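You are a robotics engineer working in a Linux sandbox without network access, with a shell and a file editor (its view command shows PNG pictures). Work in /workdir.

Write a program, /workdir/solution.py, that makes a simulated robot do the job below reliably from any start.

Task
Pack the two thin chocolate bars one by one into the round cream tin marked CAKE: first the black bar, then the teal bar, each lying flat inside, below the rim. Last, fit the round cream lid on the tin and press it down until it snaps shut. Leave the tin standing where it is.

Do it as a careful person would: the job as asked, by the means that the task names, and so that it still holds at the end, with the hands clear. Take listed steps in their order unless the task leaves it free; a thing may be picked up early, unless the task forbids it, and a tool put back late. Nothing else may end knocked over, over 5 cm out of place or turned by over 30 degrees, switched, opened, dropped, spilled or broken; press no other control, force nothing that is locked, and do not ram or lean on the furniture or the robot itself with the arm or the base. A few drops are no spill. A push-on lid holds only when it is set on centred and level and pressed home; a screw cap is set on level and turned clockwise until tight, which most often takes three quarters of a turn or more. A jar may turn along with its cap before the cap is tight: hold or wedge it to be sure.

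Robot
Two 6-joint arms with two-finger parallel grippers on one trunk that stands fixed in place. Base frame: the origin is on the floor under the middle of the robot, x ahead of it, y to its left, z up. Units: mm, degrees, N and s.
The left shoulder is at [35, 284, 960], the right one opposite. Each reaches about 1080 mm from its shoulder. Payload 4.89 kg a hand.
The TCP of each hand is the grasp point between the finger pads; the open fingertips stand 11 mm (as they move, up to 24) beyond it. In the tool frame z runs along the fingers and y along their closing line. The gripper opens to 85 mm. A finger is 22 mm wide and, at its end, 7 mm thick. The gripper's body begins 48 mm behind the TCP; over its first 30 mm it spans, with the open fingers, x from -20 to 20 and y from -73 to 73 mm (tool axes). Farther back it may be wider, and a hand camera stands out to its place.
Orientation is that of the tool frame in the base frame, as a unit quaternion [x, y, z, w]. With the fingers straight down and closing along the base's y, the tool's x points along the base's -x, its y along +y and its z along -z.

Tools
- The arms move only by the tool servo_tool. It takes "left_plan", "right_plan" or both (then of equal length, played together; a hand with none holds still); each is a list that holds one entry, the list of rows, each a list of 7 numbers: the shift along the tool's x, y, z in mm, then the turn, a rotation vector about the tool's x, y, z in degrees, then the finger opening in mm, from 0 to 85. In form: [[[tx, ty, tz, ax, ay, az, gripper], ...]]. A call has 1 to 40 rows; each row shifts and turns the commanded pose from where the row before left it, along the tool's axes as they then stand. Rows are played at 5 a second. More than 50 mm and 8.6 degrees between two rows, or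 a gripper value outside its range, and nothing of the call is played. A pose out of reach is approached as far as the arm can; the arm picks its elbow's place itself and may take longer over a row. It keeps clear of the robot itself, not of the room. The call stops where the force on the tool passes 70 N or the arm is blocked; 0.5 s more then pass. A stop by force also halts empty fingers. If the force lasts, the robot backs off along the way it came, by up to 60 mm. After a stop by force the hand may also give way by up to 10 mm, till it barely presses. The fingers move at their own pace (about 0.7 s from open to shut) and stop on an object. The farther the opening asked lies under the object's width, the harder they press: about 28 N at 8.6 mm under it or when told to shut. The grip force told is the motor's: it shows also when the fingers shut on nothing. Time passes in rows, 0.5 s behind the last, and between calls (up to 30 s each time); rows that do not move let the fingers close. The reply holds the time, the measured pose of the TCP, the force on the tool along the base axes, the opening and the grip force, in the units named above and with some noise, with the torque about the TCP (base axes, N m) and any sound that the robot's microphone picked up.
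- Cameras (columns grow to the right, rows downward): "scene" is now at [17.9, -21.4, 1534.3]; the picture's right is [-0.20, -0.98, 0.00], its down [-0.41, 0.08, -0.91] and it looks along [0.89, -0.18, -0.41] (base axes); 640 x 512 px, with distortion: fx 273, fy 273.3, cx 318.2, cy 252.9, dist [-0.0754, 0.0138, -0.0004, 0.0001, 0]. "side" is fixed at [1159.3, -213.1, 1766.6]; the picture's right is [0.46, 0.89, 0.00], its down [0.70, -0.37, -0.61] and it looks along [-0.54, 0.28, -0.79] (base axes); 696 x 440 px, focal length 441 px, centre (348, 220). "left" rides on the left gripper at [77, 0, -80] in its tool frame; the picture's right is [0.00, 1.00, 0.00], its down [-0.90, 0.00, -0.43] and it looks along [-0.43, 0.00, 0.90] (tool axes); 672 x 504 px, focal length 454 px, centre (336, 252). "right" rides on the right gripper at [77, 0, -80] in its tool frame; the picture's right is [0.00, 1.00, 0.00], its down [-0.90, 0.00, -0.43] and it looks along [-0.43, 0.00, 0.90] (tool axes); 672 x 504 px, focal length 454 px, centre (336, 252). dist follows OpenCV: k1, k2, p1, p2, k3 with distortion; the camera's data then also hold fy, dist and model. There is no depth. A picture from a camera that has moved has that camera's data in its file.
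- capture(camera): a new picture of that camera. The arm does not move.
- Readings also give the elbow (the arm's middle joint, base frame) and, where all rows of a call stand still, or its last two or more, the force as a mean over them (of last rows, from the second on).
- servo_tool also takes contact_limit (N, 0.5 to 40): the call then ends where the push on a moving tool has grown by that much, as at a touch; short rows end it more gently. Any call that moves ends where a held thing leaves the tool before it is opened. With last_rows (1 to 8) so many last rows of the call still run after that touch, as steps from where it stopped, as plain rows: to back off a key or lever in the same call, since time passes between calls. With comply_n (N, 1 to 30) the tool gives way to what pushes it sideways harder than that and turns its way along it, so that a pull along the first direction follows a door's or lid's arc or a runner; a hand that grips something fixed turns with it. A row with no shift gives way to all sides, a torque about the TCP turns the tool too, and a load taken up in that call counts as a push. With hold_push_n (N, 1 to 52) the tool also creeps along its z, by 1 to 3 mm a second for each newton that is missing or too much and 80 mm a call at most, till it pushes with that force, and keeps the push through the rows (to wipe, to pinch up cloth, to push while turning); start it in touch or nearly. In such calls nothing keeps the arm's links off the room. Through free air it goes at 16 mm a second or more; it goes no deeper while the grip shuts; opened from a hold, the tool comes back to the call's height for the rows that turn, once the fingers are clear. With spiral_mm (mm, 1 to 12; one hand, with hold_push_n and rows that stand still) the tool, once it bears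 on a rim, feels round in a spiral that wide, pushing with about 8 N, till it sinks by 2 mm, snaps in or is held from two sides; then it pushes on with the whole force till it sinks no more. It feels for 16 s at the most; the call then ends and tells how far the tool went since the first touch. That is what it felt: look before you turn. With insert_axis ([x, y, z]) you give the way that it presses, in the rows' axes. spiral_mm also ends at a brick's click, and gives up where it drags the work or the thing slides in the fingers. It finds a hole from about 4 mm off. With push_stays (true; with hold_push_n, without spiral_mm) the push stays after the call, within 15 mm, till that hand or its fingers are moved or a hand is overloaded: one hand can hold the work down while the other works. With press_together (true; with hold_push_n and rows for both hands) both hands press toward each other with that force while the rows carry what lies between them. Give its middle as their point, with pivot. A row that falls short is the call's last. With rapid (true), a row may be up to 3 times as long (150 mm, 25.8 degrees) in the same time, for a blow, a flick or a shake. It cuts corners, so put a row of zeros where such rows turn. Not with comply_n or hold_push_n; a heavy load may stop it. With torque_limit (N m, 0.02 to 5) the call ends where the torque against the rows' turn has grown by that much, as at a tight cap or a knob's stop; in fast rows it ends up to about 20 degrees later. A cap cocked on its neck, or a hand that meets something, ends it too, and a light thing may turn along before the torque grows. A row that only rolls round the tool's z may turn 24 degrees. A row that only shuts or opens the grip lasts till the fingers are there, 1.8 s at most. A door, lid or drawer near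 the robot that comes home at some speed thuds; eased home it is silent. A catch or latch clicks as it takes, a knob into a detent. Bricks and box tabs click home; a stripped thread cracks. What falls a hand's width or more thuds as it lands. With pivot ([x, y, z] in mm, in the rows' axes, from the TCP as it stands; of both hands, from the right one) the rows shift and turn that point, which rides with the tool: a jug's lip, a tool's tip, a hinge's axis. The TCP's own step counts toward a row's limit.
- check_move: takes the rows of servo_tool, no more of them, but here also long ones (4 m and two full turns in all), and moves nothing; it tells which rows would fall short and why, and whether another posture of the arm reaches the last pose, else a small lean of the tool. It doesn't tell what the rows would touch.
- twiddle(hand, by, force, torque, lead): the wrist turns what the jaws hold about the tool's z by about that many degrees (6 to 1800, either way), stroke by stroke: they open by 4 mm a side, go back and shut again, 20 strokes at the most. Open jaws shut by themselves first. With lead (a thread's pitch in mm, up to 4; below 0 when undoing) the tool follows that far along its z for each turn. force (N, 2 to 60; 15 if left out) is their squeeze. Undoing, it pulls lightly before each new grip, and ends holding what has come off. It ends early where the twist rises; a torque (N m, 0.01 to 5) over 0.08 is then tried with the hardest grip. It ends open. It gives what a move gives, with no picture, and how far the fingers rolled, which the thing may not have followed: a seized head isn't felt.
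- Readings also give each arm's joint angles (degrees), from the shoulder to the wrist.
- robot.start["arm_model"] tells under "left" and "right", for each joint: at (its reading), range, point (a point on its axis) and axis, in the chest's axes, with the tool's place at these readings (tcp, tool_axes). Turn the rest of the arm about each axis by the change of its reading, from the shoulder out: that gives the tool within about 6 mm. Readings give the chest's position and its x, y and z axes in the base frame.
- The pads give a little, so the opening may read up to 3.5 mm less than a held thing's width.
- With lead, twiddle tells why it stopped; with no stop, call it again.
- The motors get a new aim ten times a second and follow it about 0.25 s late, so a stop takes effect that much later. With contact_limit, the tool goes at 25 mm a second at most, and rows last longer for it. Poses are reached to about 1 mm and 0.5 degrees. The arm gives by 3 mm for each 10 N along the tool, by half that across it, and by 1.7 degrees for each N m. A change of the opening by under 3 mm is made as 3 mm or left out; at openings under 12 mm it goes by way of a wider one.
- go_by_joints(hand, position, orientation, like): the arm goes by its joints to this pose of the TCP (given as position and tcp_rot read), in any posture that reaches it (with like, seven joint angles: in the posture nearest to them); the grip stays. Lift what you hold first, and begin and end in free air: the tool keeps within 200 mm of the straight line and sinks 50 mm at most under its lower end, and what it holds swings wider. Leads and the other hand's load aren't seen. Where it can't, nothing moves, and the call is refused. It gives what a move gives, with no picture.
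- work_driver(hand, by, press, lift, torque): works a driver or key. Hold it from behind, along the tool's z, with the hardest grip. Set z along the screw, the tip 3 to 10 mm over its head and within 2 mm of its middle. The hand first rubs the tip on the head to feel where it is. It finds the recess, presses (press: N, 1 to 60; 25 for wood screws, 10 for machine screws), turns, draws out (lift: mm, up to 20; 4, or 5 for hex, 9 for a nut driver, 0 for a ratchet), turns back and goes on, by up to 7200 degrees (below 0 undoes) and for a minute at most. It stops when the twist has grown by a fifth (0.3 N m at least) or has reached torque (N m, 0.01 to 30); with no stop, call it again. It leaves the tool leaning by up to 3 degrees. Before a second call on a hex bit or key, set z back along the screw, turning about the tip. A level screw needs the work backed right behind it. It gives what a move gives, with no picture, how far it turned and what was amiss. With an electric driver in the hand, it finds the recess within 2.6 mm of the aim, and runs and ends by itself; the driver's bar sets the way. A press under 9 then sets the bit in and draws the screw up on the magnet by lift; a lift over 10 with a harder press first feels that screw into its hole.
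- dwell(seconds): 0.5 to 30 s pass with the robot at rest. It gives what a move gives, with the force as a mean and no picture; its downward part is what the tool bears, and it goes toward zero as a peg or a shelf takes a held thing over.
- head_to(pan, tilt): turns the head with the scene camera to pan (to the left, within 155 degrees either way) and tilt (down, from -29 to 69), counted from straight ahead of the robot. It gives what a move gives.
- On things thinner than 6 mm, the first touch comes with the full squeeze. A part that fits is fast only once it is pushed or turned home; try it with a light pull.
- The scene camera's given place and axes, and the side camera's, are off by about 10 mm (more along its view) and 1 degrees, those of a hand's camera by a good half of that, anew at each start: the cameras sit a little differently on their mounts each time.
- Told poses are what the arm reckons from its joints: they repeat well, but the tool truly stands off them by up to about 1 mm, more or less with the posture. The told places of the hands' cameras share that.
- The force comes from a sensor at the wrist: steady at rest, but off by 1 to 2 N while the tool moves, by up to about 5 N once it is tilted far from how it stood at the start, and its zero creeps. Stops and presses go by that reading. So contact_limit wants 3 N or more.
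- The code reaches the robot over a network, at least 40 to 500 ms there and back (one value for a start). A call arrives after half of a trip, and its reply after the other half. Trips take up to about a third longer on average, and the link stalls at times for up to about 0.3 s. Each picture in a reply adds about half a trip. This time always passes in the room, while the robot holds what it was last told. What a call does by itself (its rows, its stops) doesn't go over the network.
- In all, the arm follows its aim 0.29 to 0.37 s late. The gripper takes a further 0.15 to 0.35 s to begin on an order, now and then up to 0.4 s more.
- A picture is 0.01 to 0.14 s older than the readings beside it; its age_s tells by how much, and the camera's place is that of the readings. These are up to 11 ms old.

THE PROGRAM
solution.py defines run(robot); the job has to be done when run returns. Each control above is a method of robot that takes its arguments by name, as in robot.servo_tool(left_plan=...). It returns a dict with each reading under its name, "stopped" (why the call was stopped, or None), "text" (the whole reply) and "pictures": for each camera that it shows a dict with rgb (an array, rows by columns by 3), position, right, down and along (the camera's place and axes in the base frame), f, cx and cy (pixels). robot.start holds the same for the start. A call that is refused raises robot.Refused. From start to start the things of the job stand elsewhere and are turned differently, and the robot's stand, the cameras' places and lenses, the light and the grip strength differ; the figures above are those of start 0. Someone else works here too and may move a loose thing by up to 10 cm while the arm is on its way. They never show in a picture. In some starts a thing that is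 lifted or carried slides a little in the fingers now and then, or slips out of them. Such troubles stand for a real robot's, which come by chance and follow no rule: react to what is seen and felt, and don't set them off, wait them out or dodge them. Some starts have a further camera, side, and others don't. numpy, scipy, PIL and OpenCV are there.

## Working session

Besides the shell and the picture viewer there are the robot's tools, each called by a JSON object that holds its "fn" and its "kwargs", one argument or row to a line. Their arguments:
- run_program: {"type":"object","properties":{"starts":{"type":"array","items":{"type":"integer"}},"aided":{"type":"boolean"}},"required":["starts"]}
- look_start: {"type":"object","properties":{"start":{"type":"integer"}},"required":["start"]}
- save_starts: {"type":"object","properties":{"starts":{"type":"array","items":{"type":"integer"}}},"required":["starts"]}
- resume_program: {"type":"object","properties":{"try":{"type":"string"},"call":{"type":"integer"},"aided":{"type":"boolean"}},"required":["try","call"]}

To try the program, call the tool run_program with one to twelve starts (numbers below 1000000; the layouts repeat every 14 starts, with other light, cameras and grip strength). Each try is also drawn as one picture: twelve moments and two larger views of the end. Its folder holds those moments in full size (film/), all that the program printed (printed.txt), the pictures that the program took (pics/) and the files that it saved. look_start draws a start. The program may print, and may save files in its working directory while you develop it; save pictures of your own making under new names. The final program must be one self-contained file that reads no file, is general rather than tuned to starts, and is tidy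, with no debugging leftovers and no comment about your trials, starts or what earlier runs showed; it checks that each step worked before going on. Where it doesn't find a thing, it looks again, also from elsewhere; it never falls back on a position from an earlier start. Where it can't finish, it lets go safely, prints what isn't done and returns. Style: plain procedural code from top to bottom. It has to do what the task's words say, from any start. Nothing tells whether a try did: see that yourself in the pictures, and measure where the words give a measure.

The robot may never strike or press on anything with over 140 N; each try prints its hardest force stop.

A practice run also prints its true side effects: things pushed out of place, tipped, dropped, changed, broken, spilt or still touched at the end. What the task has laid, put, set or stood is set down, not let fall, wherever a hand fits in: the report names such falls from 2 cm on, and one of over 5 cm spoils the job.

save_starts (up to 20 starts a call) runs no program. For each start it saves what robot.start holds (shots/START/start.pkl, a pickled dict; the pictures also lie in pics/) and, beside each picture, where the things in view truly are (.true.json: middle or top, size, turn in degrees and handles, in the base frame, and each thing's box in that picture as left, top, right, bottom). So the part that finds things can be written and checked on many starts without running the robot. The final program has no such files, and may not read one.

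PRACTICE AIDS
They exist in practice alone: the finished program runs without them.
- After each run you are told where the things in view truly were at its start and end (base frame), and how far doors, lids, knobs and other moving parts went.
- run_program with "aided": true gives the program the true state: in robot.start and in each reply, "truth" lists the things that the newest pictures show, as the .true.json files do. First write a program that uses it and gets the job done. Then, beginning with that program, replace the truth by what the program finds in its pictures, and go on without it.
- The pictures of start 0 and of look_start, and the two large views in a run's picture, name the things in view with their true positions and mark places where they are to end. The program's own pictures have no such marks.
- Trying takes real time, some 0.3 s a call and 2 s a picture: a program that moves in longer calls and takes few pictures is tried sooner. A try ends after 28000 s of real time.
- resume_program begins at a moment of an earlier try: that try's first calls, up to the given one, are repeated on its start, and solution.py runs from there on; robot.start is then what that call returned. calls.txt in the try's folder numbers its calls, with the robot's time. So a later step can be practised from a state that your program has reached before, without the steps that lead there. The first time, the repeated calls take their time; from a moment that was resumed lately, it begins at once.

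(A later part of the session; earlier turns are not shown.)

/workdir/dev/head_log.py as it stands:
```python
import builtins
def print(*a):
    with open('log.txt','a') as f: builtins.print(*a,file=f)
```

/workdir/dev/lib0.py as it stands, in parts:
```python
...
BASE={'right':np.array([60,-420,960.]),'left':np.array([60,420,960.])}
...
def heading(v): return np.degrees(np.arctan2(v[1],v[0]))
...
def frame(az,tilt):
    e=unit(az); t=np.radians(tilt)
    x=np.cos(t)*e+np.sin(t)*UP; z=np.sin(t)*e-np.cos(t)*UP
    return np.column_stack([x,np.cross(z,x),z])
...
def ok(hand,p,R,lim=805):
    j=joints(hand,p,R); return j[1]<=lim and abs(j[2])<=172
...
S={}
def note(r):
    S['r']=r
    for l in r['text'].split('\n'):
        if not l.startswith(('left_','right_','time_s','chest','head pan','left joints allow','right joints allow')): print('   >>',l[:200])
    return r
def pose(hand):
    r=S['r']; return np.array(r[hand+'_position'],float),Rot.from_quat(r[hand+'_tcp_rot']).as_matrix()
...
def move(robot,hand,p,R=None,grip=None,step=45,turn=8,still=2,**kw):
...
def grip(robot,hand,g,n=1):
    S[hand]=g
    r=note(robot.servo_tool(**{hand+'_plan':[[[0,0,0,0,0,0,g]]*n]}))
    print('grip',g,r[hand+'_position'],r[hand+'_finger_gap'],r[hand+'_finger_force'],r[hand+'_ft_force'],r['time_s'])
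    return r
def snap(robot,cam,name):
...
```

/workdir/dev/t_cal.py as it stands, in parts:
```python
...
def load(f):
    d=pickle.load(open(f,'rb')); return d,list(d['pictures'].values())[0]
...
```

```bash
cd /workdir; cat dev/vis0.py; cat dev/t_cal.py
```

```text
import numpy as np, cv2
from scipy.optimize import least_squares
from scipy.spatial.transform import Rotation as Rot
UP=np.array([0,0,1.])

def camera(picture, mount=np.zeros(7)):
    axes = np.column_stack([picture[k] for k in ("right", "down", "along")])
    return dict(position=picture["position"] + axes @ mount[:3],
                axes=axes @ Rot.from_rotvec(np.radians(mount[3:6])).as_matrix(),
                f=picture["f"]*(1+mount[6]/100), centre=np.array([picture["cx"], picture["cy"]]) - 0.5, rgb=picture["rgb"])

def project(cam, points):
    q = (points - cam["position"]) @ cam["axes"]
    return cam["centre"] + cam["f"] * q[..., :2] / np.maximum(q[..., 2:], 1.0)

def rays(cam, pixels):
    q = (pixels - cam["centre"]) / cam["f"]
    return np.concatenate([q, np.ones_like(q[..., :1])], axis=-1) @ cam["axes"].T

def on_level(cam, pixels, z):
    d = rays(cam, pixels)
    return cam["position"] + d * (z - cam["position"][2]) / d[..., 2:]

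def sample(image, pixels):
    p = pixels.astype(np.float32)
    return cv2.remap(image, p[..., 0], p[..., 1], cv2.INTER_CUBIC, borderMode=cv2.BORDER_CONSTANT, borderValue=(np.nan,) * 3)

def grey(cam, blur=0.6):
    return cv2.GaussianBlur(cam["rgb"].astype(np.float32).mean(axis=2), (0, 0), blur)

def level_grid(cam, z, pitch):
    h, w = cam["rgb"].shape[:2]
    corners = on_level(cam, np.array([[0, 0], [w, 0], [0, h], [w, h]], float), z)
    lo = np.maximum(corners.min(axis=0), cam["position"] - 600)
    hi = np.minimum(corners.max(axis=0), cam["position"] + 600)
    x, y = np.meshgrid(np.arange(lo[0], hi[0], pitch), np.arange(lo[1], hi[1], pitch))
    return np.dstack([x, y, np.full_like(x, z)])

def circle_guesses(cam, z, radius, count=4):
    pitch=1.5
    grid = level_grid(cam, z, pitch)
    top = sample(np.sqrt(grey(cam,0.7)), project(cam, grid))
    gy, gx = np.nan_to_num(np.gradient(top))
    g = gx + 1j * gy
    g = g * g / (np.abs(g) ** 2 + 0.3 ** 2)
    n = int(radius / pitch) + 6
    k = np.arange(-n, n + 1)
    k = (k[None, :] + 1j * k[:, None]) * pitch
    ring = np.exp(-((np.abs(k) - radius) / 2.5) ** 2) * np.exp(2j * np.angle(k))
    pad = lambda a: cv2.copyMakeBorder(a.astype(np.float32),0,0,0,0,cv2.BORDER_CONSTANT)
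    score = sum(cv2.filter2D(part(g).astype(np.float32), -1, part(ring).astype(np.float32), borderType=cv2.BORDER_CONSTANT) for part in (np.real, np.imag))
    found = []
    for _ in range(count):
        i, j = np.unravel_index(score.argmax(), score.shape)
        found.append(grid[i, j])
        cv2.circle(score, (int(j), int(i)), 8, 0, -1)
    return found

ANG=np.radians(np.arange(0,360,2.))
SPOKES=np.column_stack([np.cos(ANG),np.sin(ANG),0*ANG])
def peaks(response, offsets):
    response=np.nan_to_num(response)
    k = response[:, 1:-1].argmax(axis=1) + 1
    a, b, c = (response[np.arange(len(k)), k + i] for i in (-1, 0, 1))
    shift = np.clip(0.5 * (a - c) / np.minimum(a - 2 * b + c, -1e-6), -1, 1)
    return offsets[k] + shift * (offsets[1] - offsets[0]), b

def fit_rim(cam, centre, radius=97.5, search=8):
    image = grey(cam)
    centre = np.array(centre, float)
    rng=np.random.default_rng(0)
    for width in (search, 2.5, 1.5):
        offsets = np.arange(-width, width + 0.1, 0.2)
        at = project(cam, centre + SPOKES[:, None] * (radius + offsets)[None, :, None])
        out = at[:, -1] - at[:, 0]
        dist=np.linalg.norm(cam['position']-centre)
        out *= (1.3+ 0.6*cam['f']/dist) / np.linalg.norm(out, axis=1, keepdims=True)
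        mid, a, b = (sample(image, at + s * out[:, None]) for s in (0, -1, 1))
        off, strength = peaks(mid - (a + b) / 2 - 0.25*np.abs(a - b), offsets)
        good = strength > 6
        if good.sum() < 30: return None
        A = np.column_stack([SPOKES[:, :2], np.ones(len(SPOKES))])
        trio = rng.choice(np.flatnonzero(good), (300, 3))
        trials = (np.linalg.pinv(A[trio]) @ off[trio][..., None])[..., 0]
        tol=max(0.6, 0.12*width)
        agree = (np.abs(trials @ A.T - off) < tol) & good
        good = agree[agree.sum(axis=1).argmax()]
        points = centre + SPOKES * (radius + off)[:, None]
        step = np.linalg.lstsq(A[good], off[good], rcond=None)[0]
        centre = centre + [*step[:2], 0]; radius += step[2]
    return dict(centre=centre, radius=radius, share=good.mean(), pixels=project(cam, points[good]), rms=np.std(A[good]@step-off[good]))

def find_rim(cam,z=965):
    fits=[fit_rim(cam,g,r) for r in (91,97.5,104) for g in circle_guesses(cam,z,r,2)]
    fits=[f for f in fits if f and abs(f["radius"]-97.5)<12]
    return max(fits,key=lambda f:f['share']) if fits else None

def rot(axis,deg): return Rot.from_rotvec(np.asarray(axis)*np.radians(deg)).as_matrix()
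def heading(v): return np.degrees(np.arctan2(v[1],v[0]))
PRINT=[(-52,15,13,23),(-26,-9,-2.5,6),(-37,1,-13.5,-5),(-56,-39,-25,-18),(-26.3,14.2,-25,-18)]
STRIPE=-31.4
def tophat(image,size):
    return cv2.morphologyEx(image,cv2.MORPH_TOPHAT,cv2.getStructuringElement(cv2.MORPH_ELLIPSE,(size,size)))
def gold(cam):
    rgb=cv2.GaussianBlur(cam['rgb'].astype(np.float32),(0,0),0.7)
    return rgb[...,0]-rgb[...,2]
def bar_guesses(cam,z,count=4):
    grid=level_grid(cam,z,1.0)
    at=project(cam,grid)
    yellow=tophat(np.nan_to_num(sample(gold(cam),at)),7)
    white=tophat(np.nan_to_num(sample(grey(cam),at)),9)
    maps=[cv2.GaussianBlur(np.clip(m/top,0,1),(0,0),1.5)[::2,::2] for m,top in ((yellow,60),(white,50))]
    grid=grid[::2,::2]
    u,v=np.meshgrid(np.arange(-80,81,2.),np.arange(-80,81,2.))
    along=np.abs(u)<62
    stripe=along*(np.exp(-((v-STRIPE)/2)**2)-0.5*np.exp(-((np.abs(v-STRIPE)-6)/2)**2))
    text=sum((u>=a)&(u<=b)&(v>=c)&(v<=d) for a,b,c,d in PRINT)>0
    blank=~cv2.dilate(text.astype(np.uint8),np.ones((3,3))).astype(bool)&(u>-62)&(u<24)&(v>-27)&(v<33)
    kernels=[stripe/stripe.clip(0).sum(),text/text.sum()-blank/blank.sum()]
    best,yaw=np.zeros(grid.shape[:2]),np.zeros(grid.shape[:2])
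    for a in range(0,360,4):
        turn=cv2.getRotationMatrix2D((40,40),-a,1)
        s,t=(cv2.filter2D(m,-1,cv2.warpAffine(k.astype(np.float32),turn,(81,81)),borderType=cv2.BORDER_CONSTANT).clip(0) for m,k in zip(maps,kernels))
        score=np.sqrt(s*t)
        yaw[score>best]=a; best=np.maximum(best,score)
    found=[]
    for _ in range(count):
        i,j=np.unravel_index(best.argmax(),best.shape)
        found.append((grid[i,j],yaw[i,j],best[i,j]))
        cv2.circle(best,(int(j),int(i)),25,0,-1)
    return found
def on_bar(cam,image,centre,axes,u,v,w=0.):
    local=np.stack(np.broadcast_arrays(u,v,w),axis=-1)
    return sample(image,project(cam,centre+local@axes.T))
def fit_flat_bar(cam,centre,yaw):
    yellow,white=gold(cam),grey(cam)
    centre=np.array(centre,float)
    u=np.arange(-56,57,2.)
    for width in (6,2):
        axes=rot(UP,yaw)
        offsets=np.arange(-width,width+.1,.2)
        mid,a,b=(on_bar(cam,yellow,centre,axes,u[:,None],STRIPE+offsets+s) for s in (0,-2.6,2.6))
        off,strength=peaks(mid-(a+b)/2-0.25*np.abs(a-b),offsets)
        good=strength>15
        if good.sum()<15: return None
        line=least_squares(lambda x:x[0]+x[1]*u[good]-off[good],[np.median(off[good]),0],loss='cauchy',f_scale=.3).x
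        good&=np.abs(line[0]+line[1]*u-off)<.6
        centre+=axes[:,1]*line[0]-axes[:,0]*(-STRIPE)*line[1]; yaw+=np.degrees(line[1])
        axes=rot(UP,yaw)
        offsets=np.arange(-width-1,width+1.1,.2)
        total=0
        for image,at,v,w,sign in ((white,-26.3,-21.5,0,1),(white,14.2,-21.5,0,-1),(yellow,-82.5,-28.6,-6.5,1),(yellow,82.5,-28.6,-6.5,-1)):
            across=v+np.linspace(-1,1,5)[:,None]*(2.5 if image is white else .8)
            a,b=(on_bar(cam,image,centre,axes,at+offsets+s,across,w).mean(axis=0) for s in (-.7,.7))
            total=total+np.tanh(np.nan_to_num(sign*(b-a))/100)
        off,ends=peaks(total[None],offsets)
        centre+=axes[:,0]*off[0]
    rgb=on_bar(cam,cam['rgb'].astype(np.float32),centre,axes,*np.meshgrid(np.arange(-60,61,4.),np.arange(-27,34,4.)))
    rgb=rgb[np.isfinite(rgb).all(axis=2)]
    teal=np.mean(rgb[:,1]-rgb[:,0]>8+0.1*rgb[:,1])
    return dict(centre=centre,axes=axes,share=good.mean(),ends=ends[0],teal=teal)
def features(cam):
    image=(255*np.sqrt(grey(cam,0.5)/255)).astype(np.uint8)
    k,d=cv2.SIFT_create(contrastThreshold=0.02,enable_precise_upscale=True).detectAndCompute(image,None)
    return np.array([p.pt for p in k]),d
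def learn_print(cam,bar):
    px,d=features(cam)
    local=(on_level(cam,px,bar['centre'][2])-bar['centre'])@bar['axes']
    keep=(np.abs(local[:,0])<61)&(np.abs(local[:,1])<28)
    return local[keep],d[keep]
def match_print(cam,learned):
    px,d=features(cam); local,D=learned
    pairs=[(m.queryIdx,m.trainIdx) for m,n in cv2.BFMatcher().knnMatch(D,d,k=2) if m.distance<0.8*n.distance]
    if len(pairs)<10: return None
    i,j=np.array(pairs).T
    H,ok=cv2.findHomography(local[i,:2],px[j],cv2.RANSAC,2.5)
    if H is None or ok.sum()<10: return None
    ok=ok.ravel()>0; local,px=local[i][ok].copy(),px[j][ok]; local[:,2]=0
    K=np.array([[cam['f'],0,cam['centre'][0]],[0,cam['f'],cam['centre'][1]],[0,0,1]])
    _,r,t=cv2.solvePnP(local,px,K,None,flags=cv2.SOLVEPNP_IPPE)
    r,t=cv2.solvePnPRefineLM(local,px,K,None,r,t)
    axes=cam['axes']@cv2.Rodrigues(r)[0]; centre=cam['position']+cam['axes']@t.ravel()
    return dict(centre=centre,axes=axes,n=len(px),rms=np.sqrt(np.mean((project(cam,centre+local@axes.T)-px)**2)))
import sys,glob,pickle,time
sys.path.insert(0,'dev')
from vis0 import *
np.set_printoptions(precision=2,suppress=True,linewidth=200)
def load(f):
    d=pickle.load(open(f,'rb')); return d,list(d['pictures'].values())[0]
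def calib(views,free_f=False,free_r=False):
    def res(x):
        out=[]
        for p,px in views:
            cam=camera(p,x[:7]); P=on_level(cam,px,x[9])
            out.append((np.linalg.norm(P[:,:2]-x[7:9],axis=1)-x[10])/0.3*np.sqrt(8/len(px)))
        out.append(x[:7]/[6,6,6,.6,.6,.6,2 if free_f else 1e-3]); out.append([(x[10]-97.5)/(2 if free_r else 1e-3)])
        return np.concatenate(out)
    p,px=views[0]; c=on_level(camera(p),px,965).mean(0)
    s=least_squares(res,np.r_[np.zeros(7),c,97.5],loss='soft_l1',x_scale='jac')
    return s.x,np.sqrt(np.mean(res(s.x)[:-8]**2))*0.3/np.sqrt(8/150)
if __name__=='__main__':
  M={}
  for run in sorted(glob.glob('runs/00[45]_*')):
    for hand in ('right','left'):
        views=[];info=[]
        for f in sorted(glob.glob(f'{run}/snap_*_{hand}_cal.pkl')):
            d,p=load(f); t=time.time(); r=find_rim(camera(p)); t=time.time()-t
            T=[t for t in d['truth'] if t['name']=='biscuit tin'][0]['centre']
            views.append((p,r['pixels'])); info.append(round(r['share'],2))
        if not views: continue
        x,rms=calib(views); x2,rms2=calib(views,True,True)
        M[run,hand]=x
        print(run[5:],hand[0],np.array(info),x[:6],'err',x[7:10]-[T[0],T[1],965],'rms %.2f'%rms,'| f,r',x2[[6,10]],'%.2f'%rms2,x2[7:10]-[T[0],T[1],965])
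  pickle.dump(M,open('dev/M.pkl','wb')); print(t)
```

```bash
cd /workdir; cat dev/exp2.py; cat dev/exp3.py; ls runs
```

```text
def things(r,name):
    return [t for t in r['truth'] if t['name']==name]
def nearest(r,name,p):
    c=things(r,name)
    return min(c,key=lambda t:np.linalg.norm(np.array(t['centre'])[:2]-p[:2])) if c else None
def calib(robot,hand,c):
    T=np.array([c[0],c[1],965.])
    for off,d,dx,dy in [(325,230,0,0),(250,340,40,-50),(170,210,0,0),(90,340,-40,60),(20,230,0,0)]:
        move(robot,hand,*view(hand,T+[dx,dy,0],off,d)); snap(robot,hand,'cal')
def run(robot):
    note(robot.start); S['left']=S['right']=85
    bars=sorted(things(robot.start,'chocolate bar'),key=lambda t:-t['centre'][1])
    c=np.array(things(robot.start,'biscuit tin')[0]['centre'])
    move(robot,'left',[450,420,1220],frame(180,0))
    move(robot,'right',*view('right',[790,20,880],170,430)); snap(robot,'right','survey')
    move(robot,'right',*view('right',[790,-220,880],170,430)); snap(robot,'right','survey')
    calib(robot,'right',c)
    tries=0
    while bars and tries<6:
        b=bars[0]; tries+=1
        for it in range(4):
            p=np.array(b['centre'])
            rho=heading(p-BASE['right'])
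            opts=[a for a in (b['yaw'],b['yaw']+180) if ok('right',[p[0],p[1],935],frame(a,22)) and ok('right',[p[0],p[1],895],frame(a,22))]
            if not opts: print('NO GRASP'); return
            az=min(opts,key=lambda a:-np.cos(np.radians(a-rho)))
            R=frame(az,22)
            move(robot,'right',pull('right',[p[0],p[1],1020],R),R); r=snap(robot,'right','above')
            b=nearest(r,'chocolate bar',p)
            if np.linalg.norm(b['centre']-p)>2: print('MOVED'); continue
            move(robot,'right',[p[0],p[1],935],R); r=snap(robot,'right','hover')
            b=nearest(r,'chocolate bar',p)
            if np.linalg.norm(b['centre']-p)>2:
                print('MOVED'); move(robot,'right',pull('right',[p[0],p[1],1020],R),R); continue
            break
        move(robot,'right',[p[0],p[1],905],R,contact_limit=5,still=0)
        r=move(robot,'right',[p[0],p[1],885],R,contact_limit=4,step=2,still=0)
        q,_=pose('right')
        move(robot,'right',[p[0],p[1],q[2]+4],R)
        grip(robot,'right',60,3); snap(robot,'right','gripped')
        r=move(robot,'right',pull('right',[p[0],p[1],1005],R),R,step=25); snap(robot,'right','lifted')
        j7=joints('right',*pose('right'))[2]
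        rho=heading(c-BASE['right'])
        R=frame(rho+(12 if j7>0 else -28),22)
        if S['r']['right_finger_gap']>70: r=move(robot,'right',[c[0],c[1],1005],R,step=30); r=snap(robot,'right','overtin')
        if S['r']['right_finger_gap']<70:
            print('LOST'); q=pose('right')[0]; grip(robot,'right',85); move(robot,'right',*view('right',[q[0],q[1],880],20 if j7>0 else 325,350)); r=snap(robot,'right','lost')
            bars[0]=nearest(r,'chocolate bar',q)
            if bars[0]['tilt']>5 or bars[0]['centre'][2]>888: print('ODD'); return
            continue
        c=np.array(things(r,'biscuit tin')[0]['centre'])
        move(robot,'right',[c[0],c[1],1005],R)
        move(robot,'right',[c[0],c[1],930],R,contact_limit=6,step=20); snap(robot,'right','intin')
        r=move(robot,'right',[c[0],c[1],885],R,contact_limit=4,step=2,still=0)
        grip(robot,'right',85,3); r=snap(robot,'right','released')
        move(robot,'right',[c[0],c[1],1030],R,step=25); snap(robot,'right','after'); bars.pop(0)
    move(robot,'right',[c[0]-130,c[1]-330,1060],frame(68,75)); snap(robot,'right','monitor')
    move(robot,'left',*view('left',[790,300,880],170,430)); r=snap(robot,'left','survey')
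    calib(robot,'left',c)
    R=frame(180,0)
    move(robot,'left',[c[0],c[1],1060],R); r=snap(robot,'left','tin')
    move(robot,'left',[790,340,1060],R,grip=45); r=snap(robot,'left','lid')
    if not things(r,'lid'): print('no lid truth'); return
    for it in range(3):
        l=np.array(things(r,'lid')[0]['centre'])
        move(robot,'left',[l[0],l[1],1030],R); r=snap(robot,'left','lidabove')
        if np.linalg.norm(things(r,'lid')[0]['centre']-l)>2: print('MOVED'); continue
        move(robot,'left',[l[0],l[1],955],R); r=snap(robot,'left','lidhover')
        if np.linalg.norm(things(r,'lid')[0]['centre']-l)>2: print('MOVED'); move(robot,'left',[l[0],l[1],1030],R); continue
        break
    r=move(robot,'left',[l[0],l[1],900],R,contact_limit=4,step=3,still=0)
    q,_=pose('left'); move(robot,'left',[l[0],l[1],q[2]+4],R)
    grip(robot,'left',0,3); snap(robot,'left','lidgrip')
    move(robot,'left',[l[0],l[1],1040],R,step=25); snap(robot,'left','lidlift')
    move(robot,'left',[c[0],c[1],1040],R,step=25); r=snap(robot,'left','lidover'); snap(robot,'right','monitor')
    if S['r']['left_finger_gap']<10: print('LOST'); snap(robot,'side','lost'); return
    r=move(robot,'left',[c[0],c[1],980],R,contact_limit=4,step=1.5,still=0); snap(robot,'right','monitor')
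    r=note(robot.servo_tool(left_plan=[[[0,0,0,0,0,0,0]]*8],hold_push_n=25)); print('push',r['left_position'],r['left_ft_force'])
    r=note(robot.dwell(seconds=1)); print('dwell',r['left_position'],r['left_ft_force'])
    grip(robot,'left',45,3)
    move(robot,'left',[c[0],c[1],1080],R); snap(robot,'left','end'); snap(robot,'right','monitor')
def tr(r,name):
    return [(t['centre'],t['tilt']) for t in r['truth'] if t['name']==name]
def run(robot):
    note(robot.dwell(seconds=0.5)); S['left']=0; S['right']=85
    R=frame(180,0)
    for dx,dy in [(8,0),(0,8),(5,0),(0,5),(4,0),(0,4),(3,0),(0,3),(2,0)]:
        r=robot.capture(camera='right'); c=np.array(tr(r,'biscuit tin')[0][0]); l=np.array(tr(r,'lid')[0][0]); q=pose('left')[0]
        g=c[:2]+q[:2]-l[:2]+[dx,dy]
        move(robot,'left',[*g,1025],R)
        r=move(robot,'left',[*g,980],R,contact_limit=4,step=1.5,still=0)
        print('RES',dx,dy,'touch',r['left_position'],r['left_ft_force'],r['left_moment'])
        for F in (6,15):
            r=note(robot.servo_tool(left_plan=[[[0,0,0,0,0,0,0]]*8],hold_push_n=F)); r2=robot.capture(camera='right')
            print('RES   push',F,r['left_position'],r['left_ft_force'],r['left_moment'],'snap' in r['text'],tr(r2,'biscuit tin'),tr(r2,'lid'))
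            if 'snap' in r['text']: return
        move(robot,'left',[*g,1040],R,step=10)
003_start8
004_start14
004_start15
004_start16
004_start17
004_start19
004_start23
005_start10
005_start11
005_start19
005_start23
005_start3
005_start4
005_start6
005_start7
006_start3
```

```bash
cd /workdir; ls runs/005_start3; cat runs/005_start3/log.txt | tail -60; cat dev/mont.py; cat dev/t_bar.py
```

```text
calls.txt
film
film.png
log.txt
pics
printed.txt
snap_01_right_survey.pkl
snap_02_right_survey.pkl
snap_03_right_cal.pkl
snap_04_right_cal.pkl
snap_05_right_cal.pkl
snap_06_right_cal.pkl
snap_07_right_cal.pkl
snap_08_right_above.pkl
snap_09_right_hover.pkl
snap_10_right_gripped.pkl
snap_11_right_lifted.pkl
snap_12_right_overtin.pkl
snap_13_right_intin.pkl
snap_14_right_released.pkl
snap_15_right_after.pkl
snap_16_right_above.pkl
snap_17_right_hover.pkl
snap_18_right_gripped.pkl
snap_19_right_lifted.pkl
snap_20_right_overtin.pkl
snap_21_right_intin.pkl
snap_22_right_released.pkl
snap_23_right_after.pkl
snap_24_right_monitor.pkl
snap_25_left_survey.pkl
snap_26_left_cal.pkl
snap_27_left_cal.pkl
snap_28_left_cal.pkl
snap_29_left_cal.pkl
snap_30_left_cal.pkl
snap_31_left_tin.pkl
snap_32_left_lid.pkl
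snap_33_left_lidabove.pkl
snap_34_left_lidhover.pkl
snap_35_left_lidgrip.pkl
snap_36_left_lidlift.pkl
snap_37_left_lidover.pkl
snap_38_right_monitor.pkl
snap_39_right_monitor.pkl
snap_40_left_end.pkl
snap_41_right_monitor.pkl
solution.py
      truth tin chocolate bar [753.0, 101.0, 891.0] 49.0 0
      truth tin chocolate bar [753.0, 101.0, 903.0] -131.0 1
      truth tin biscuit tin [753.0, 100.0, 922.0] 17.0 0
      truth tin lid [790.0, 340.0, 897.0] -90.0 0
move left [ 790  340 1060] err [-0.9 -0.9 -1. ] [0.11 0.11 0.11] F [0.2, 0.2, -0.1] [-0.02, 0.77, 0.06] gap 45.1 0.2 [ -4.2 709.2  -4.3] t 162.3
      truth lid chocolate bar [753.0, 101.0, 891.0] 49.0 0
      truth lid chocolate bar [753.0, 101.0, 903.0] -131.0 1
      truth lid biscuit tin [753.0, 100.0, 922.0] 17.0 0
      truth lid lid [790.0, 340.0, 897.0] -90.0 0
move left [ 790.  340. 1030.] err [0.5 0.4 0.2] [ 0.11 -0.34 -0.46] F [0.3, 0.3, 0.2] [0.35, 0.34, 0.0] gap 45.1 0.1 [ -4.3 694.8  -3.9] t 164.8
      truth lidabove chocolate bar [753.0, 101.0, 891.0] 49.0 0
      truth lidabove chocolate bar [753.0, 101.0, 903.0] -131.0 1
      truth lidabove biscuit tin [753.0, 100.0, 922.0] 17.0 0
      truth lidabove lid [790.0, 340.0, 897.0] -90.0 0
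move left [790. 340. 955.] err [-0.1 -0.5  0.2] [0.11 0.11 0.11] F [0.2, 0.0, 0.8] [0.48, 0.09, 0.24] gap 45.1 0.0 [ -4.3 666.2  -4.4] t 167.5
      truth lidhover chocolate bar [753.0, 101.0, 891.0] 49.0 0
      truth lidhover chocolate bar [753.0, 101.0, 903.0] -131.0 1
      truth lidhover biscuit tin [753.0, 100.0, 922.0] 17.0 0
      truth lidhover lid [790.0, 340.0, 897.0] -90.0 0
   >> stopped in row 15 (left hand): the force on the tool changed by as much as was asked; the commanded pose now lies on the row's line, as far along as the tool got
move left [790. 340. 900.] err [-0.2 -0.7 20. ] [0.   0.11 0.11] F [0.6, 0.1, 1.5] None gap 45.1 0.0 [ -4.2 654.4  -4.3] t 172.2
move left [790. 340. 924.] err [-0.2  1.1 -0.6] [0.11 0.11 0.11] F [0.1, -0.3, 0.1] [0.19, -0.32, -0.01] gap 45.1 0.1 [ -4.4 655.3  -4.5] t 174.0
grip 0 [789.7, 340.6, 923.7] 21.3 40.1 [0.4, 0.9, 0.4] 176.3
      truth lidgrip chocolate bar [753.0, 101.0, 891.0] 49.0 0
      truth lidgrip chocolate bar [753.0, 101.0, 903.0] -131.0 1
      truth lidgrip biscuit tin [753.0, 100.0, 922.0] 17.0 0
      truth lidgrip lid [790.0, 341.0, 897.0] -90.0 0
move left [ 790.  340. 1040.] err [-0.2  0.3  0.3] [ 0.11 -0.    0.11] F [-0.2, 0.3, -1.4] [0.01, 0.29, -1.01] gap 21.3 40.3 [ -4.3 700.3  -4.4] t 179.6
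      truth lidlift chocolate bar [753.0, 101.0, 891.0] 49.0 0
      truth lidlift chocolate bar [753.0, 101.0, 903.0] -131.0 1
      truth lidlift biscuit tin [753.0, 100.0, 922.0] 17.0 0
      truth lidlift lid [790.0, 340.0, 1013.0] -90.0 0
move left [ 753.  100. 1040.] err [ 0.8  0.  -0.4] [ 0.11 -0.    0.11] F [0.1, 0.3, -1.2] [0.0, -0.02, -1.24] gap 21.3 40.0 [ 14.6 727.   14.5] t 184.0
      truth lidover chocolate bar [753.0, 101.0, 891.0] 49.0 0
      truth lidover chocolate bar [753.0, 101.0, 903.0] -131.0 1
      truth lidover biscuit tin [753.0, 100.0, 922.0] 17.0 0
      truth lidover lid [754.0, 100.0, 1013.0] -90.0 0
      truth monitor chocolate bar [753.0, 101.0, 891.0] 49.0 0
      truth monitor chocolate bar [753.0, 101.0, 903.0] -131.0 1
      truth monitor biscuit tin [753.0, 100.0, 922.0] 17.0 0
      truth monitor lid [754.0, 100.0, 1013.0] -90.0 0
   >> stopped in row 32 (left hand): the force on the tool changed by as much as was asked; the commanded pose now lies on the row's line, as far along as the tool got
move left [753. 100. 980.] err [ 0.1 -0.2 15.7] [-0.11 -0.57 -0.34] F [-0.4, 0.1, 0.9] None gap 21.3 39.8 [ 14.8 706.1  15.1] t 192.9
      truth monitor chocolate bar [753.0, 101.0, 891.0] 49.0 0
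      truth monitor chocolate bar [754.0, 101.0, 903.0] -131.0 1
      truth monitor biscuit tin [753.0, 100.0, 922.0] 17.0 0
      truth monitor lid [754.0, 100.0, 969.0] -90.0 0
   >> heard: snap
push [753.0, 99.8, 994.5] [-5.8, 2.3, 23.4]
dwell [753.1, 99.8, 994.4] [-5.4, 1.9, 23.2]
grip 45 [753.3, 99.7, 994.5] 44.8 0.0 [0.7, -0.1, 0.3] 201.7
move left [ 753.  100. 1080.] err [  1.6   0.6 -12.8] [0.34 0.57 0.34] F [0.1, 0.3, -0.5] [-0.45, 0.32, 0.21] gap 44.8 0.2 [ 14.4 742.   14.1] t 203.6
      truth end chocolate bar [754.0, 101.0, 891.0] 49.0 0
      truth end chocolate bar [754.0, 100.0, 903.0] -131.0 1
      truth end biscuit tin [754.0, 100.0, 922.0] 17.0 0
      truth end lid [754.0, 100.0, 968.0] -90.0 0
      truth monitor chocolate bar [754.0, 101.0, 891.0] 49.0 0
      truth monitor chocolate bar [754.0, 100.0, 903.0] -131.0 1
      truth monitor biscuit tin [754.0, 100.0, 922.0] 17.0 0
      truth monitor lid [754.0, 100.0, 968.0] -90.0 0
import sys,pickle,cv2,numpy as np,os
out=sys.argv[1]; cols=int(sys.argv[2]); ims=[]
for f in sys.argv[3:]:
    if f.endswith('pkl'):
        d=pickle.load(open(f,'rb')); im=list(d['pictures'].values())[0]['rgb'][:,:,::-1].copy()
    else: im=cv2.imread(f)
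    c=np.zeros((512,696,3),np.uint8); im=im[:512,:696]; c[:im.shape[0],:im.shape[1]]=im
    cv2.putText(c,os.path.basename(f),(5,15),0,.5,(0,255,255),1); ims.append(c)
while len(ims)%cols: ims.append(ims[0]*0)
cv2.imwrite(out,np.vstack([np.hstack(ims[i:i+cols]) for i in range(0,len(ims),cols)]))
import sys; sys.path.insert(0,'dev')
from t_cal import *
M=pickle.load(open('dev/M.pkl','rb'))
def err(b,d):
    t=min([t for t in d['truth'] if t['name']=='chocolate bar'],key=lambda t:np.linalg.norm(np.array(t['centre'])-b['centre']))
    c=b['centre']-6.5*b['axes'][:,2]
    e=(c-np.array(t['centre'])+[0,0,.4])@rot(UP,t['yaw'])
    return np.r_[e,(heading(b['axes'][:,0])-t['yaw']+180)%360-180,np.degrees(np.arccos(b['axes'][2,2])),t['tilt']]
E={};false=[]
for run in sorted(glob.glob('runs/00[45]_*')):
    learned=None
    for f in sorted(glob.glob(run+'/snap_*_right_*.pkl')):
        kind=f.split('_')[-1][:-4]
        d,p=load(f); cam=camera(p,M[run,'right'][:7]); z=M[run,'right'][9]+1-72
        if kind in('survey','above','hover'):
            for g,yaw,s in bar_guesses(cam,z):
                b=fit_flat_bar(cam,g,yaw)
                if b is None: continue
                e=err(b,d); row=np.r_[e[:4],s,b['share'],b['ends'],b['teal']]
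                if np.abs(e[[0,1,3]]).max()<5:
                    E.setdefault(kind,[]).append(row)
                    if kind=='above' and np.linalg.norm(b['centre'][:2]-d['right_position'][:2])<45: learned=learn_print(cam,b)
                else: false.append(row)
        if kind in('hover','gripped','lifted','overtin','intin','after','lost') and learned is not None:
            b=match_print(cam,learned)
            if b is None: print('no match',f); continue
            E.setdefault('sift '+kind,[]).append(np.r_[err(b,d),b['n'],b['rms']])
for k,v in E.items():
    v=np.array(v); print(k,len(v),'\n mean',v.mean(0),'\n std ',v.std(0),'\n min ',v.min(0),'\n max ',v.max(0))
false=np.array(false); print(false[np.argsort(-false[:,4])][:12])
print(np.sort(np.array(E['survey']+E['above']+E['hover'])[:,-1]).round(2)[55:100])
```

```bash
cd /workdir; cat > dev/pk2png.py <<'E'
import sys,pickle,numpy as np
from PIL import Image
out,cols=sys.argv[1],int(sys.argv[2]); ims=[]
for f in sys.argv[3:]:
    d=pickle.load(open(f,'rb')); ims.append(list(d['pictures'].values())[0]['rgb'])
h,w=504,672
rows=(len(ims)+cols-1)//cols
M=np.zeros((rows*h,cols*w,3),np.uint8)
for i,m in enumerate(ims): M[i//cols*h:i//cols*h+m.shape[0],i%cols*w:i%cols*w+m.shape[1]]=m[:h,:w]
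Image.fromarray(M).save(out)
E
r=runs/005_start3; python dev/pk2png.py pics/a.png 3 $r/snap_*left_survey.pkl $r/snap_*left_tin.pkl $r/snap_*left_lid.pkl $r/snap_*lidabove.pkl $r/snap_*lidhover.pkl $r/snap_*lidgrip.pkl $r/snap_*lidover.pkl $r/snap_*left_end.pkl $(ls $r/snap_*monitor.pkl | sed -n 2p)
```

```text
(no output)
```

View /workdir/pics/a.png

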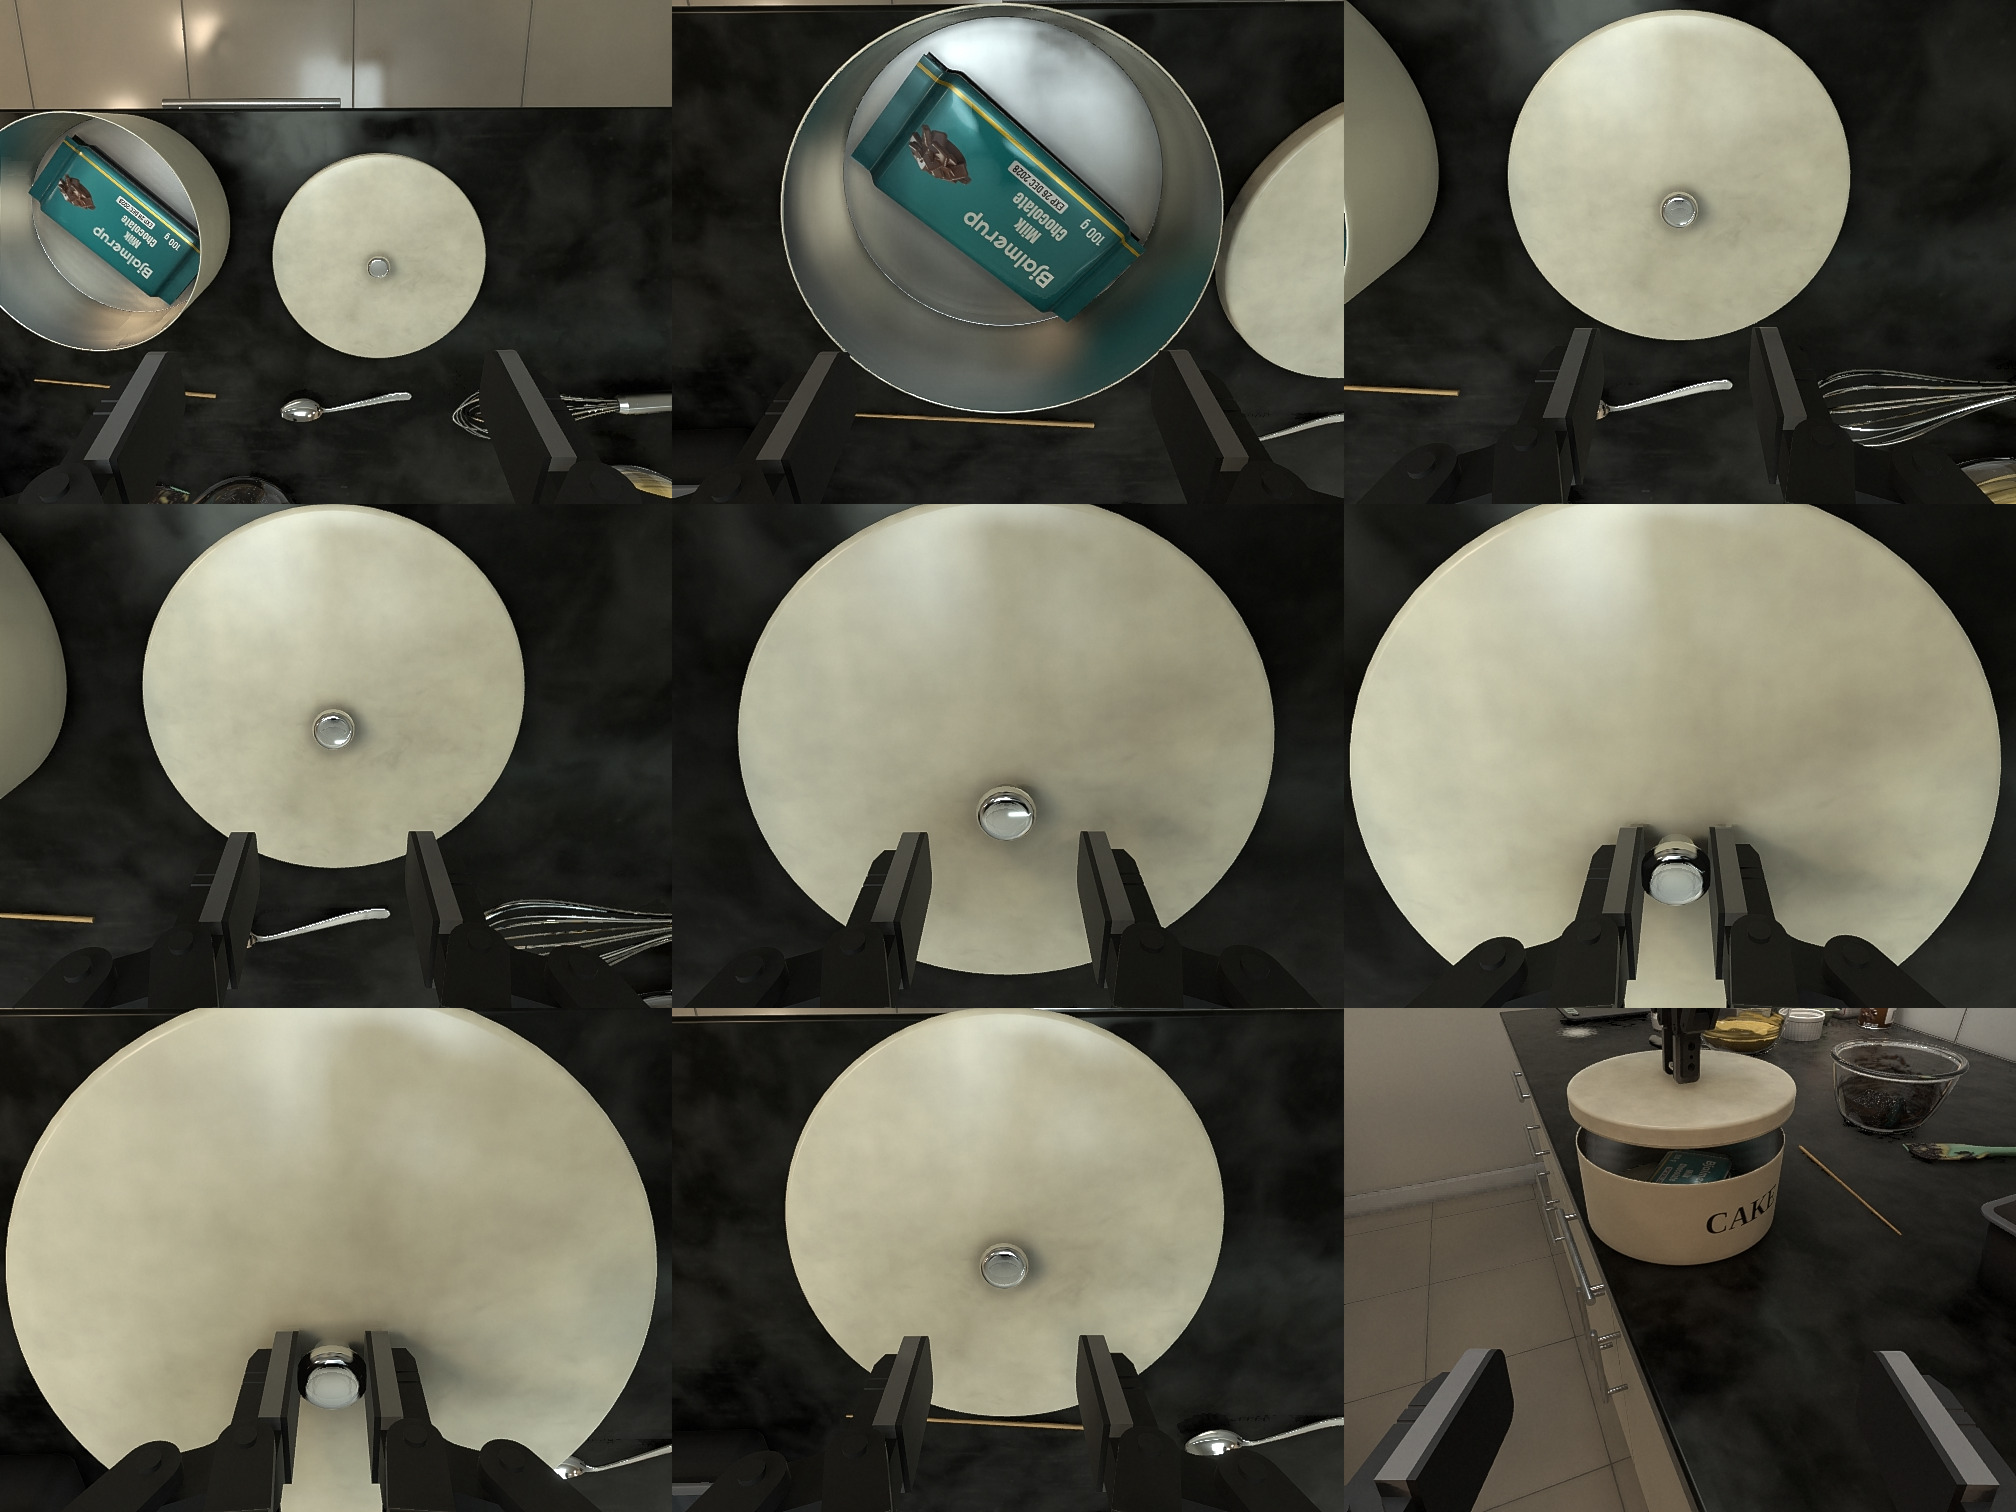

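```bash
cd /workdir; cat > dev/exp4.py <<'E'
def things(r,name):
    return [t for t in r['truth'] if t['name']==name]
def nearest(r,name,p):
    c=things(r,name)
    return min(c,key=lambda t:np.linalg.norm(np.array(t['centre'])[:2]-p[:2])) if c else None
def watch(robot,p,R,n=3):
    for i in range(n):
        r=note(robot.dwell(seconds=0.5)); q,Q=pose('right')
        print('    settle',np.round(q-p,2),np.round(np.degrees(Rot.from_matrix(R.T@Q).as_rotvec()),2),r['time_s'])
def run(robot):
    note(robot.start); S['left']=S['right']=85
    bars=sorted(things(robot.start,'chocolate bar'),key=lambda t:-t['centre'][1])
    move(robot,'left',[450,420,1220],frame(180,0))
    for p,R in [([700,-100,1100],frame(20,22)),([750,-300,1020],frame(-30,22)),([750,-300,950],frame(-30,22)),([752,-301,950],frame(-30,22)),([700,-100,1100],frame(180,0))]:
        move(robot,'right',p,R,still=0); watch(robot,np.array(p),R)
    b=bars[0]; p=np.array(b['centre']); print(b)
    az=[a for a in (b['yaw']+90,b['yaw']-90) if ok('right',[p[0],p[1],960],frame(a,0))][0]
    R=frame(az,0)
    move(robot,'right',[p[0],p[1],1000],R,grip=50); r=snap(robot,'right','a')
    p=np.array(nearest(r,'chocolate bar',p)['centre'])
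    move(robot,'right',[p[0],p[1],930],R)
    move(robot,'right',[p[0],p[1],890],R,contact_limit=4,step=2,still=0); snap(robot,'right','b')
    for F,sg in ((3,1),(5,-1),(8,1),(12,-1)):
        q,Q=pose('right'); d=Q.T@np.array([-5.*sg,0,0])
        r=note(robot.servo_tool(right_plan=[[[0,0,0,0,0,0,50]]*3+[[d[0],d[1],0,0,0,0,50]]*8+[[0,0,0,0,0,3*sg,50]]*8],hold_push_n=F))
        print('drag',F,r['right_position'],r['right_ft_force'],heading(pose('right')[1][:,0])); snap(robot,'right','c')
    q,Q=pose('right'); move(robot,'right',q+[0,0,90],Q,grip=85); watch(robot,q+[0,0,90],Q); r=snap(robot,'right','d')
    for k,b in enumerate(bars):
        r=robot.capture(camera='scene')
        b=nearest(r,'chocolate bar',np.array(b['centre'])); p=np.array(b['centre'])
        rho=heading(p-BASE['right'])
        opts=[a for a in (b['yaw'],b['yaw']+180) if ok('right',[p[0],p[1],935],frame(a,22))]
        az=min(opts,key=lambda a:-np.cos(np.radians(a-rho))); R=frame(az,22)
        move(robot,'right',[p[0],p[1],1000],R); move(robot,'right',[p[0],p[1],920],R)
        move(robot,'right',[p[0],p[1],885],R,contact_limit=4,step=2,still=0)
        q,_=pose('right'); move(robot,'right',q+[0,0,4],R); grip(robot,'right',60,3)
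        move(robot,'right',[p[0],p[1],1000],R)
        move(robot,'right',[700,-120,1100],frame(60,22))
        move(robot,'right',[700,-60,1100],frame(80,90))
        move(robot,'left',[660,110,1177],frame(-80,90)); snap(robot,'left','back')
        move(robot,'left',[450,420,1220],frame(180,0))
        move(robot,'right',[700,-120,1100],frame(60,22))
        move(robot,'right',[p[0],p[1],1000],R);move(robot,'right',[p[0],p[1],900],R); grip(robot,'right',85); move(robot,'right',[p[0],p[1],1000],R)
E
cat dev/head_log.py dev/lib0.py dev/exp4.py > solution.py
```

```text
(no output)
```

{"fn": "run_program", "kwargs": {
  "starts": [3],
  "aided": true
}}

```text
start 3: the program ran to its end; ended at 185 s after 73 calls; force stops 0; side effects: none; picture: runs/007_start3/film.png
truly, at the start (base frame, mm): chocolate bar middle [742.0, -121.0, 887.0], turned 91.0 degrees; cake box top [753.0, 100.0, 884.0], turned 17.0 degrees; chocolate bar middle [780.0, -300.0, 887.0], turned -90.0 degrees; biscuit tin middle [753.0, 100.0, 922.0], turned 17.0 degrees; lid middle [790.0, 340.0, 897.0], turned -90.0 degrees
truly, at the end (base frame, mm): chocolate bar middle [744.0, -120.0, 887.0], turned 90.0 degrees; cake box top [753.0, 100.0, 884.0], turned 17.0 degrees; chocolate bar middle [780.0, -300.0, 887.0], turned -90.0 degrees; biscuit tin middle [753.0, 100.0, 922.0], turned 17.0 degrees; oven glove middle [757.0, -569.0, 894.0], turned -86.0 degrees; pastry brush middle [1030.0, -245.0, 886.0], turned -2.0 degrees; loaf tin middle [1055.0, -145.0, 915.0], turned 2.0 degrees; oven door middle [1147.0, -461.0, 1023.0], turned to -0.0 degrees (shut 0.0, open 88.0); bamboo skewer middle [940.0, 70.0, 882.0], turned -94.0 degrees
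truly, parts that move: oven door turns from 0 (shut) to 88 (open) degrees: -0 at the start, -0 to -0 on the way, -0 at the end; baking cupboard drawer slides from 0 (shut) to 475 (open) mm: 0 at the start, 0 to 0 on the way, 0 at the end; crockery cupboard door turns from 0 (shut) to 108 (open) degrees: 0 at the start, 0 to 0 on the way, 0 at the end
```

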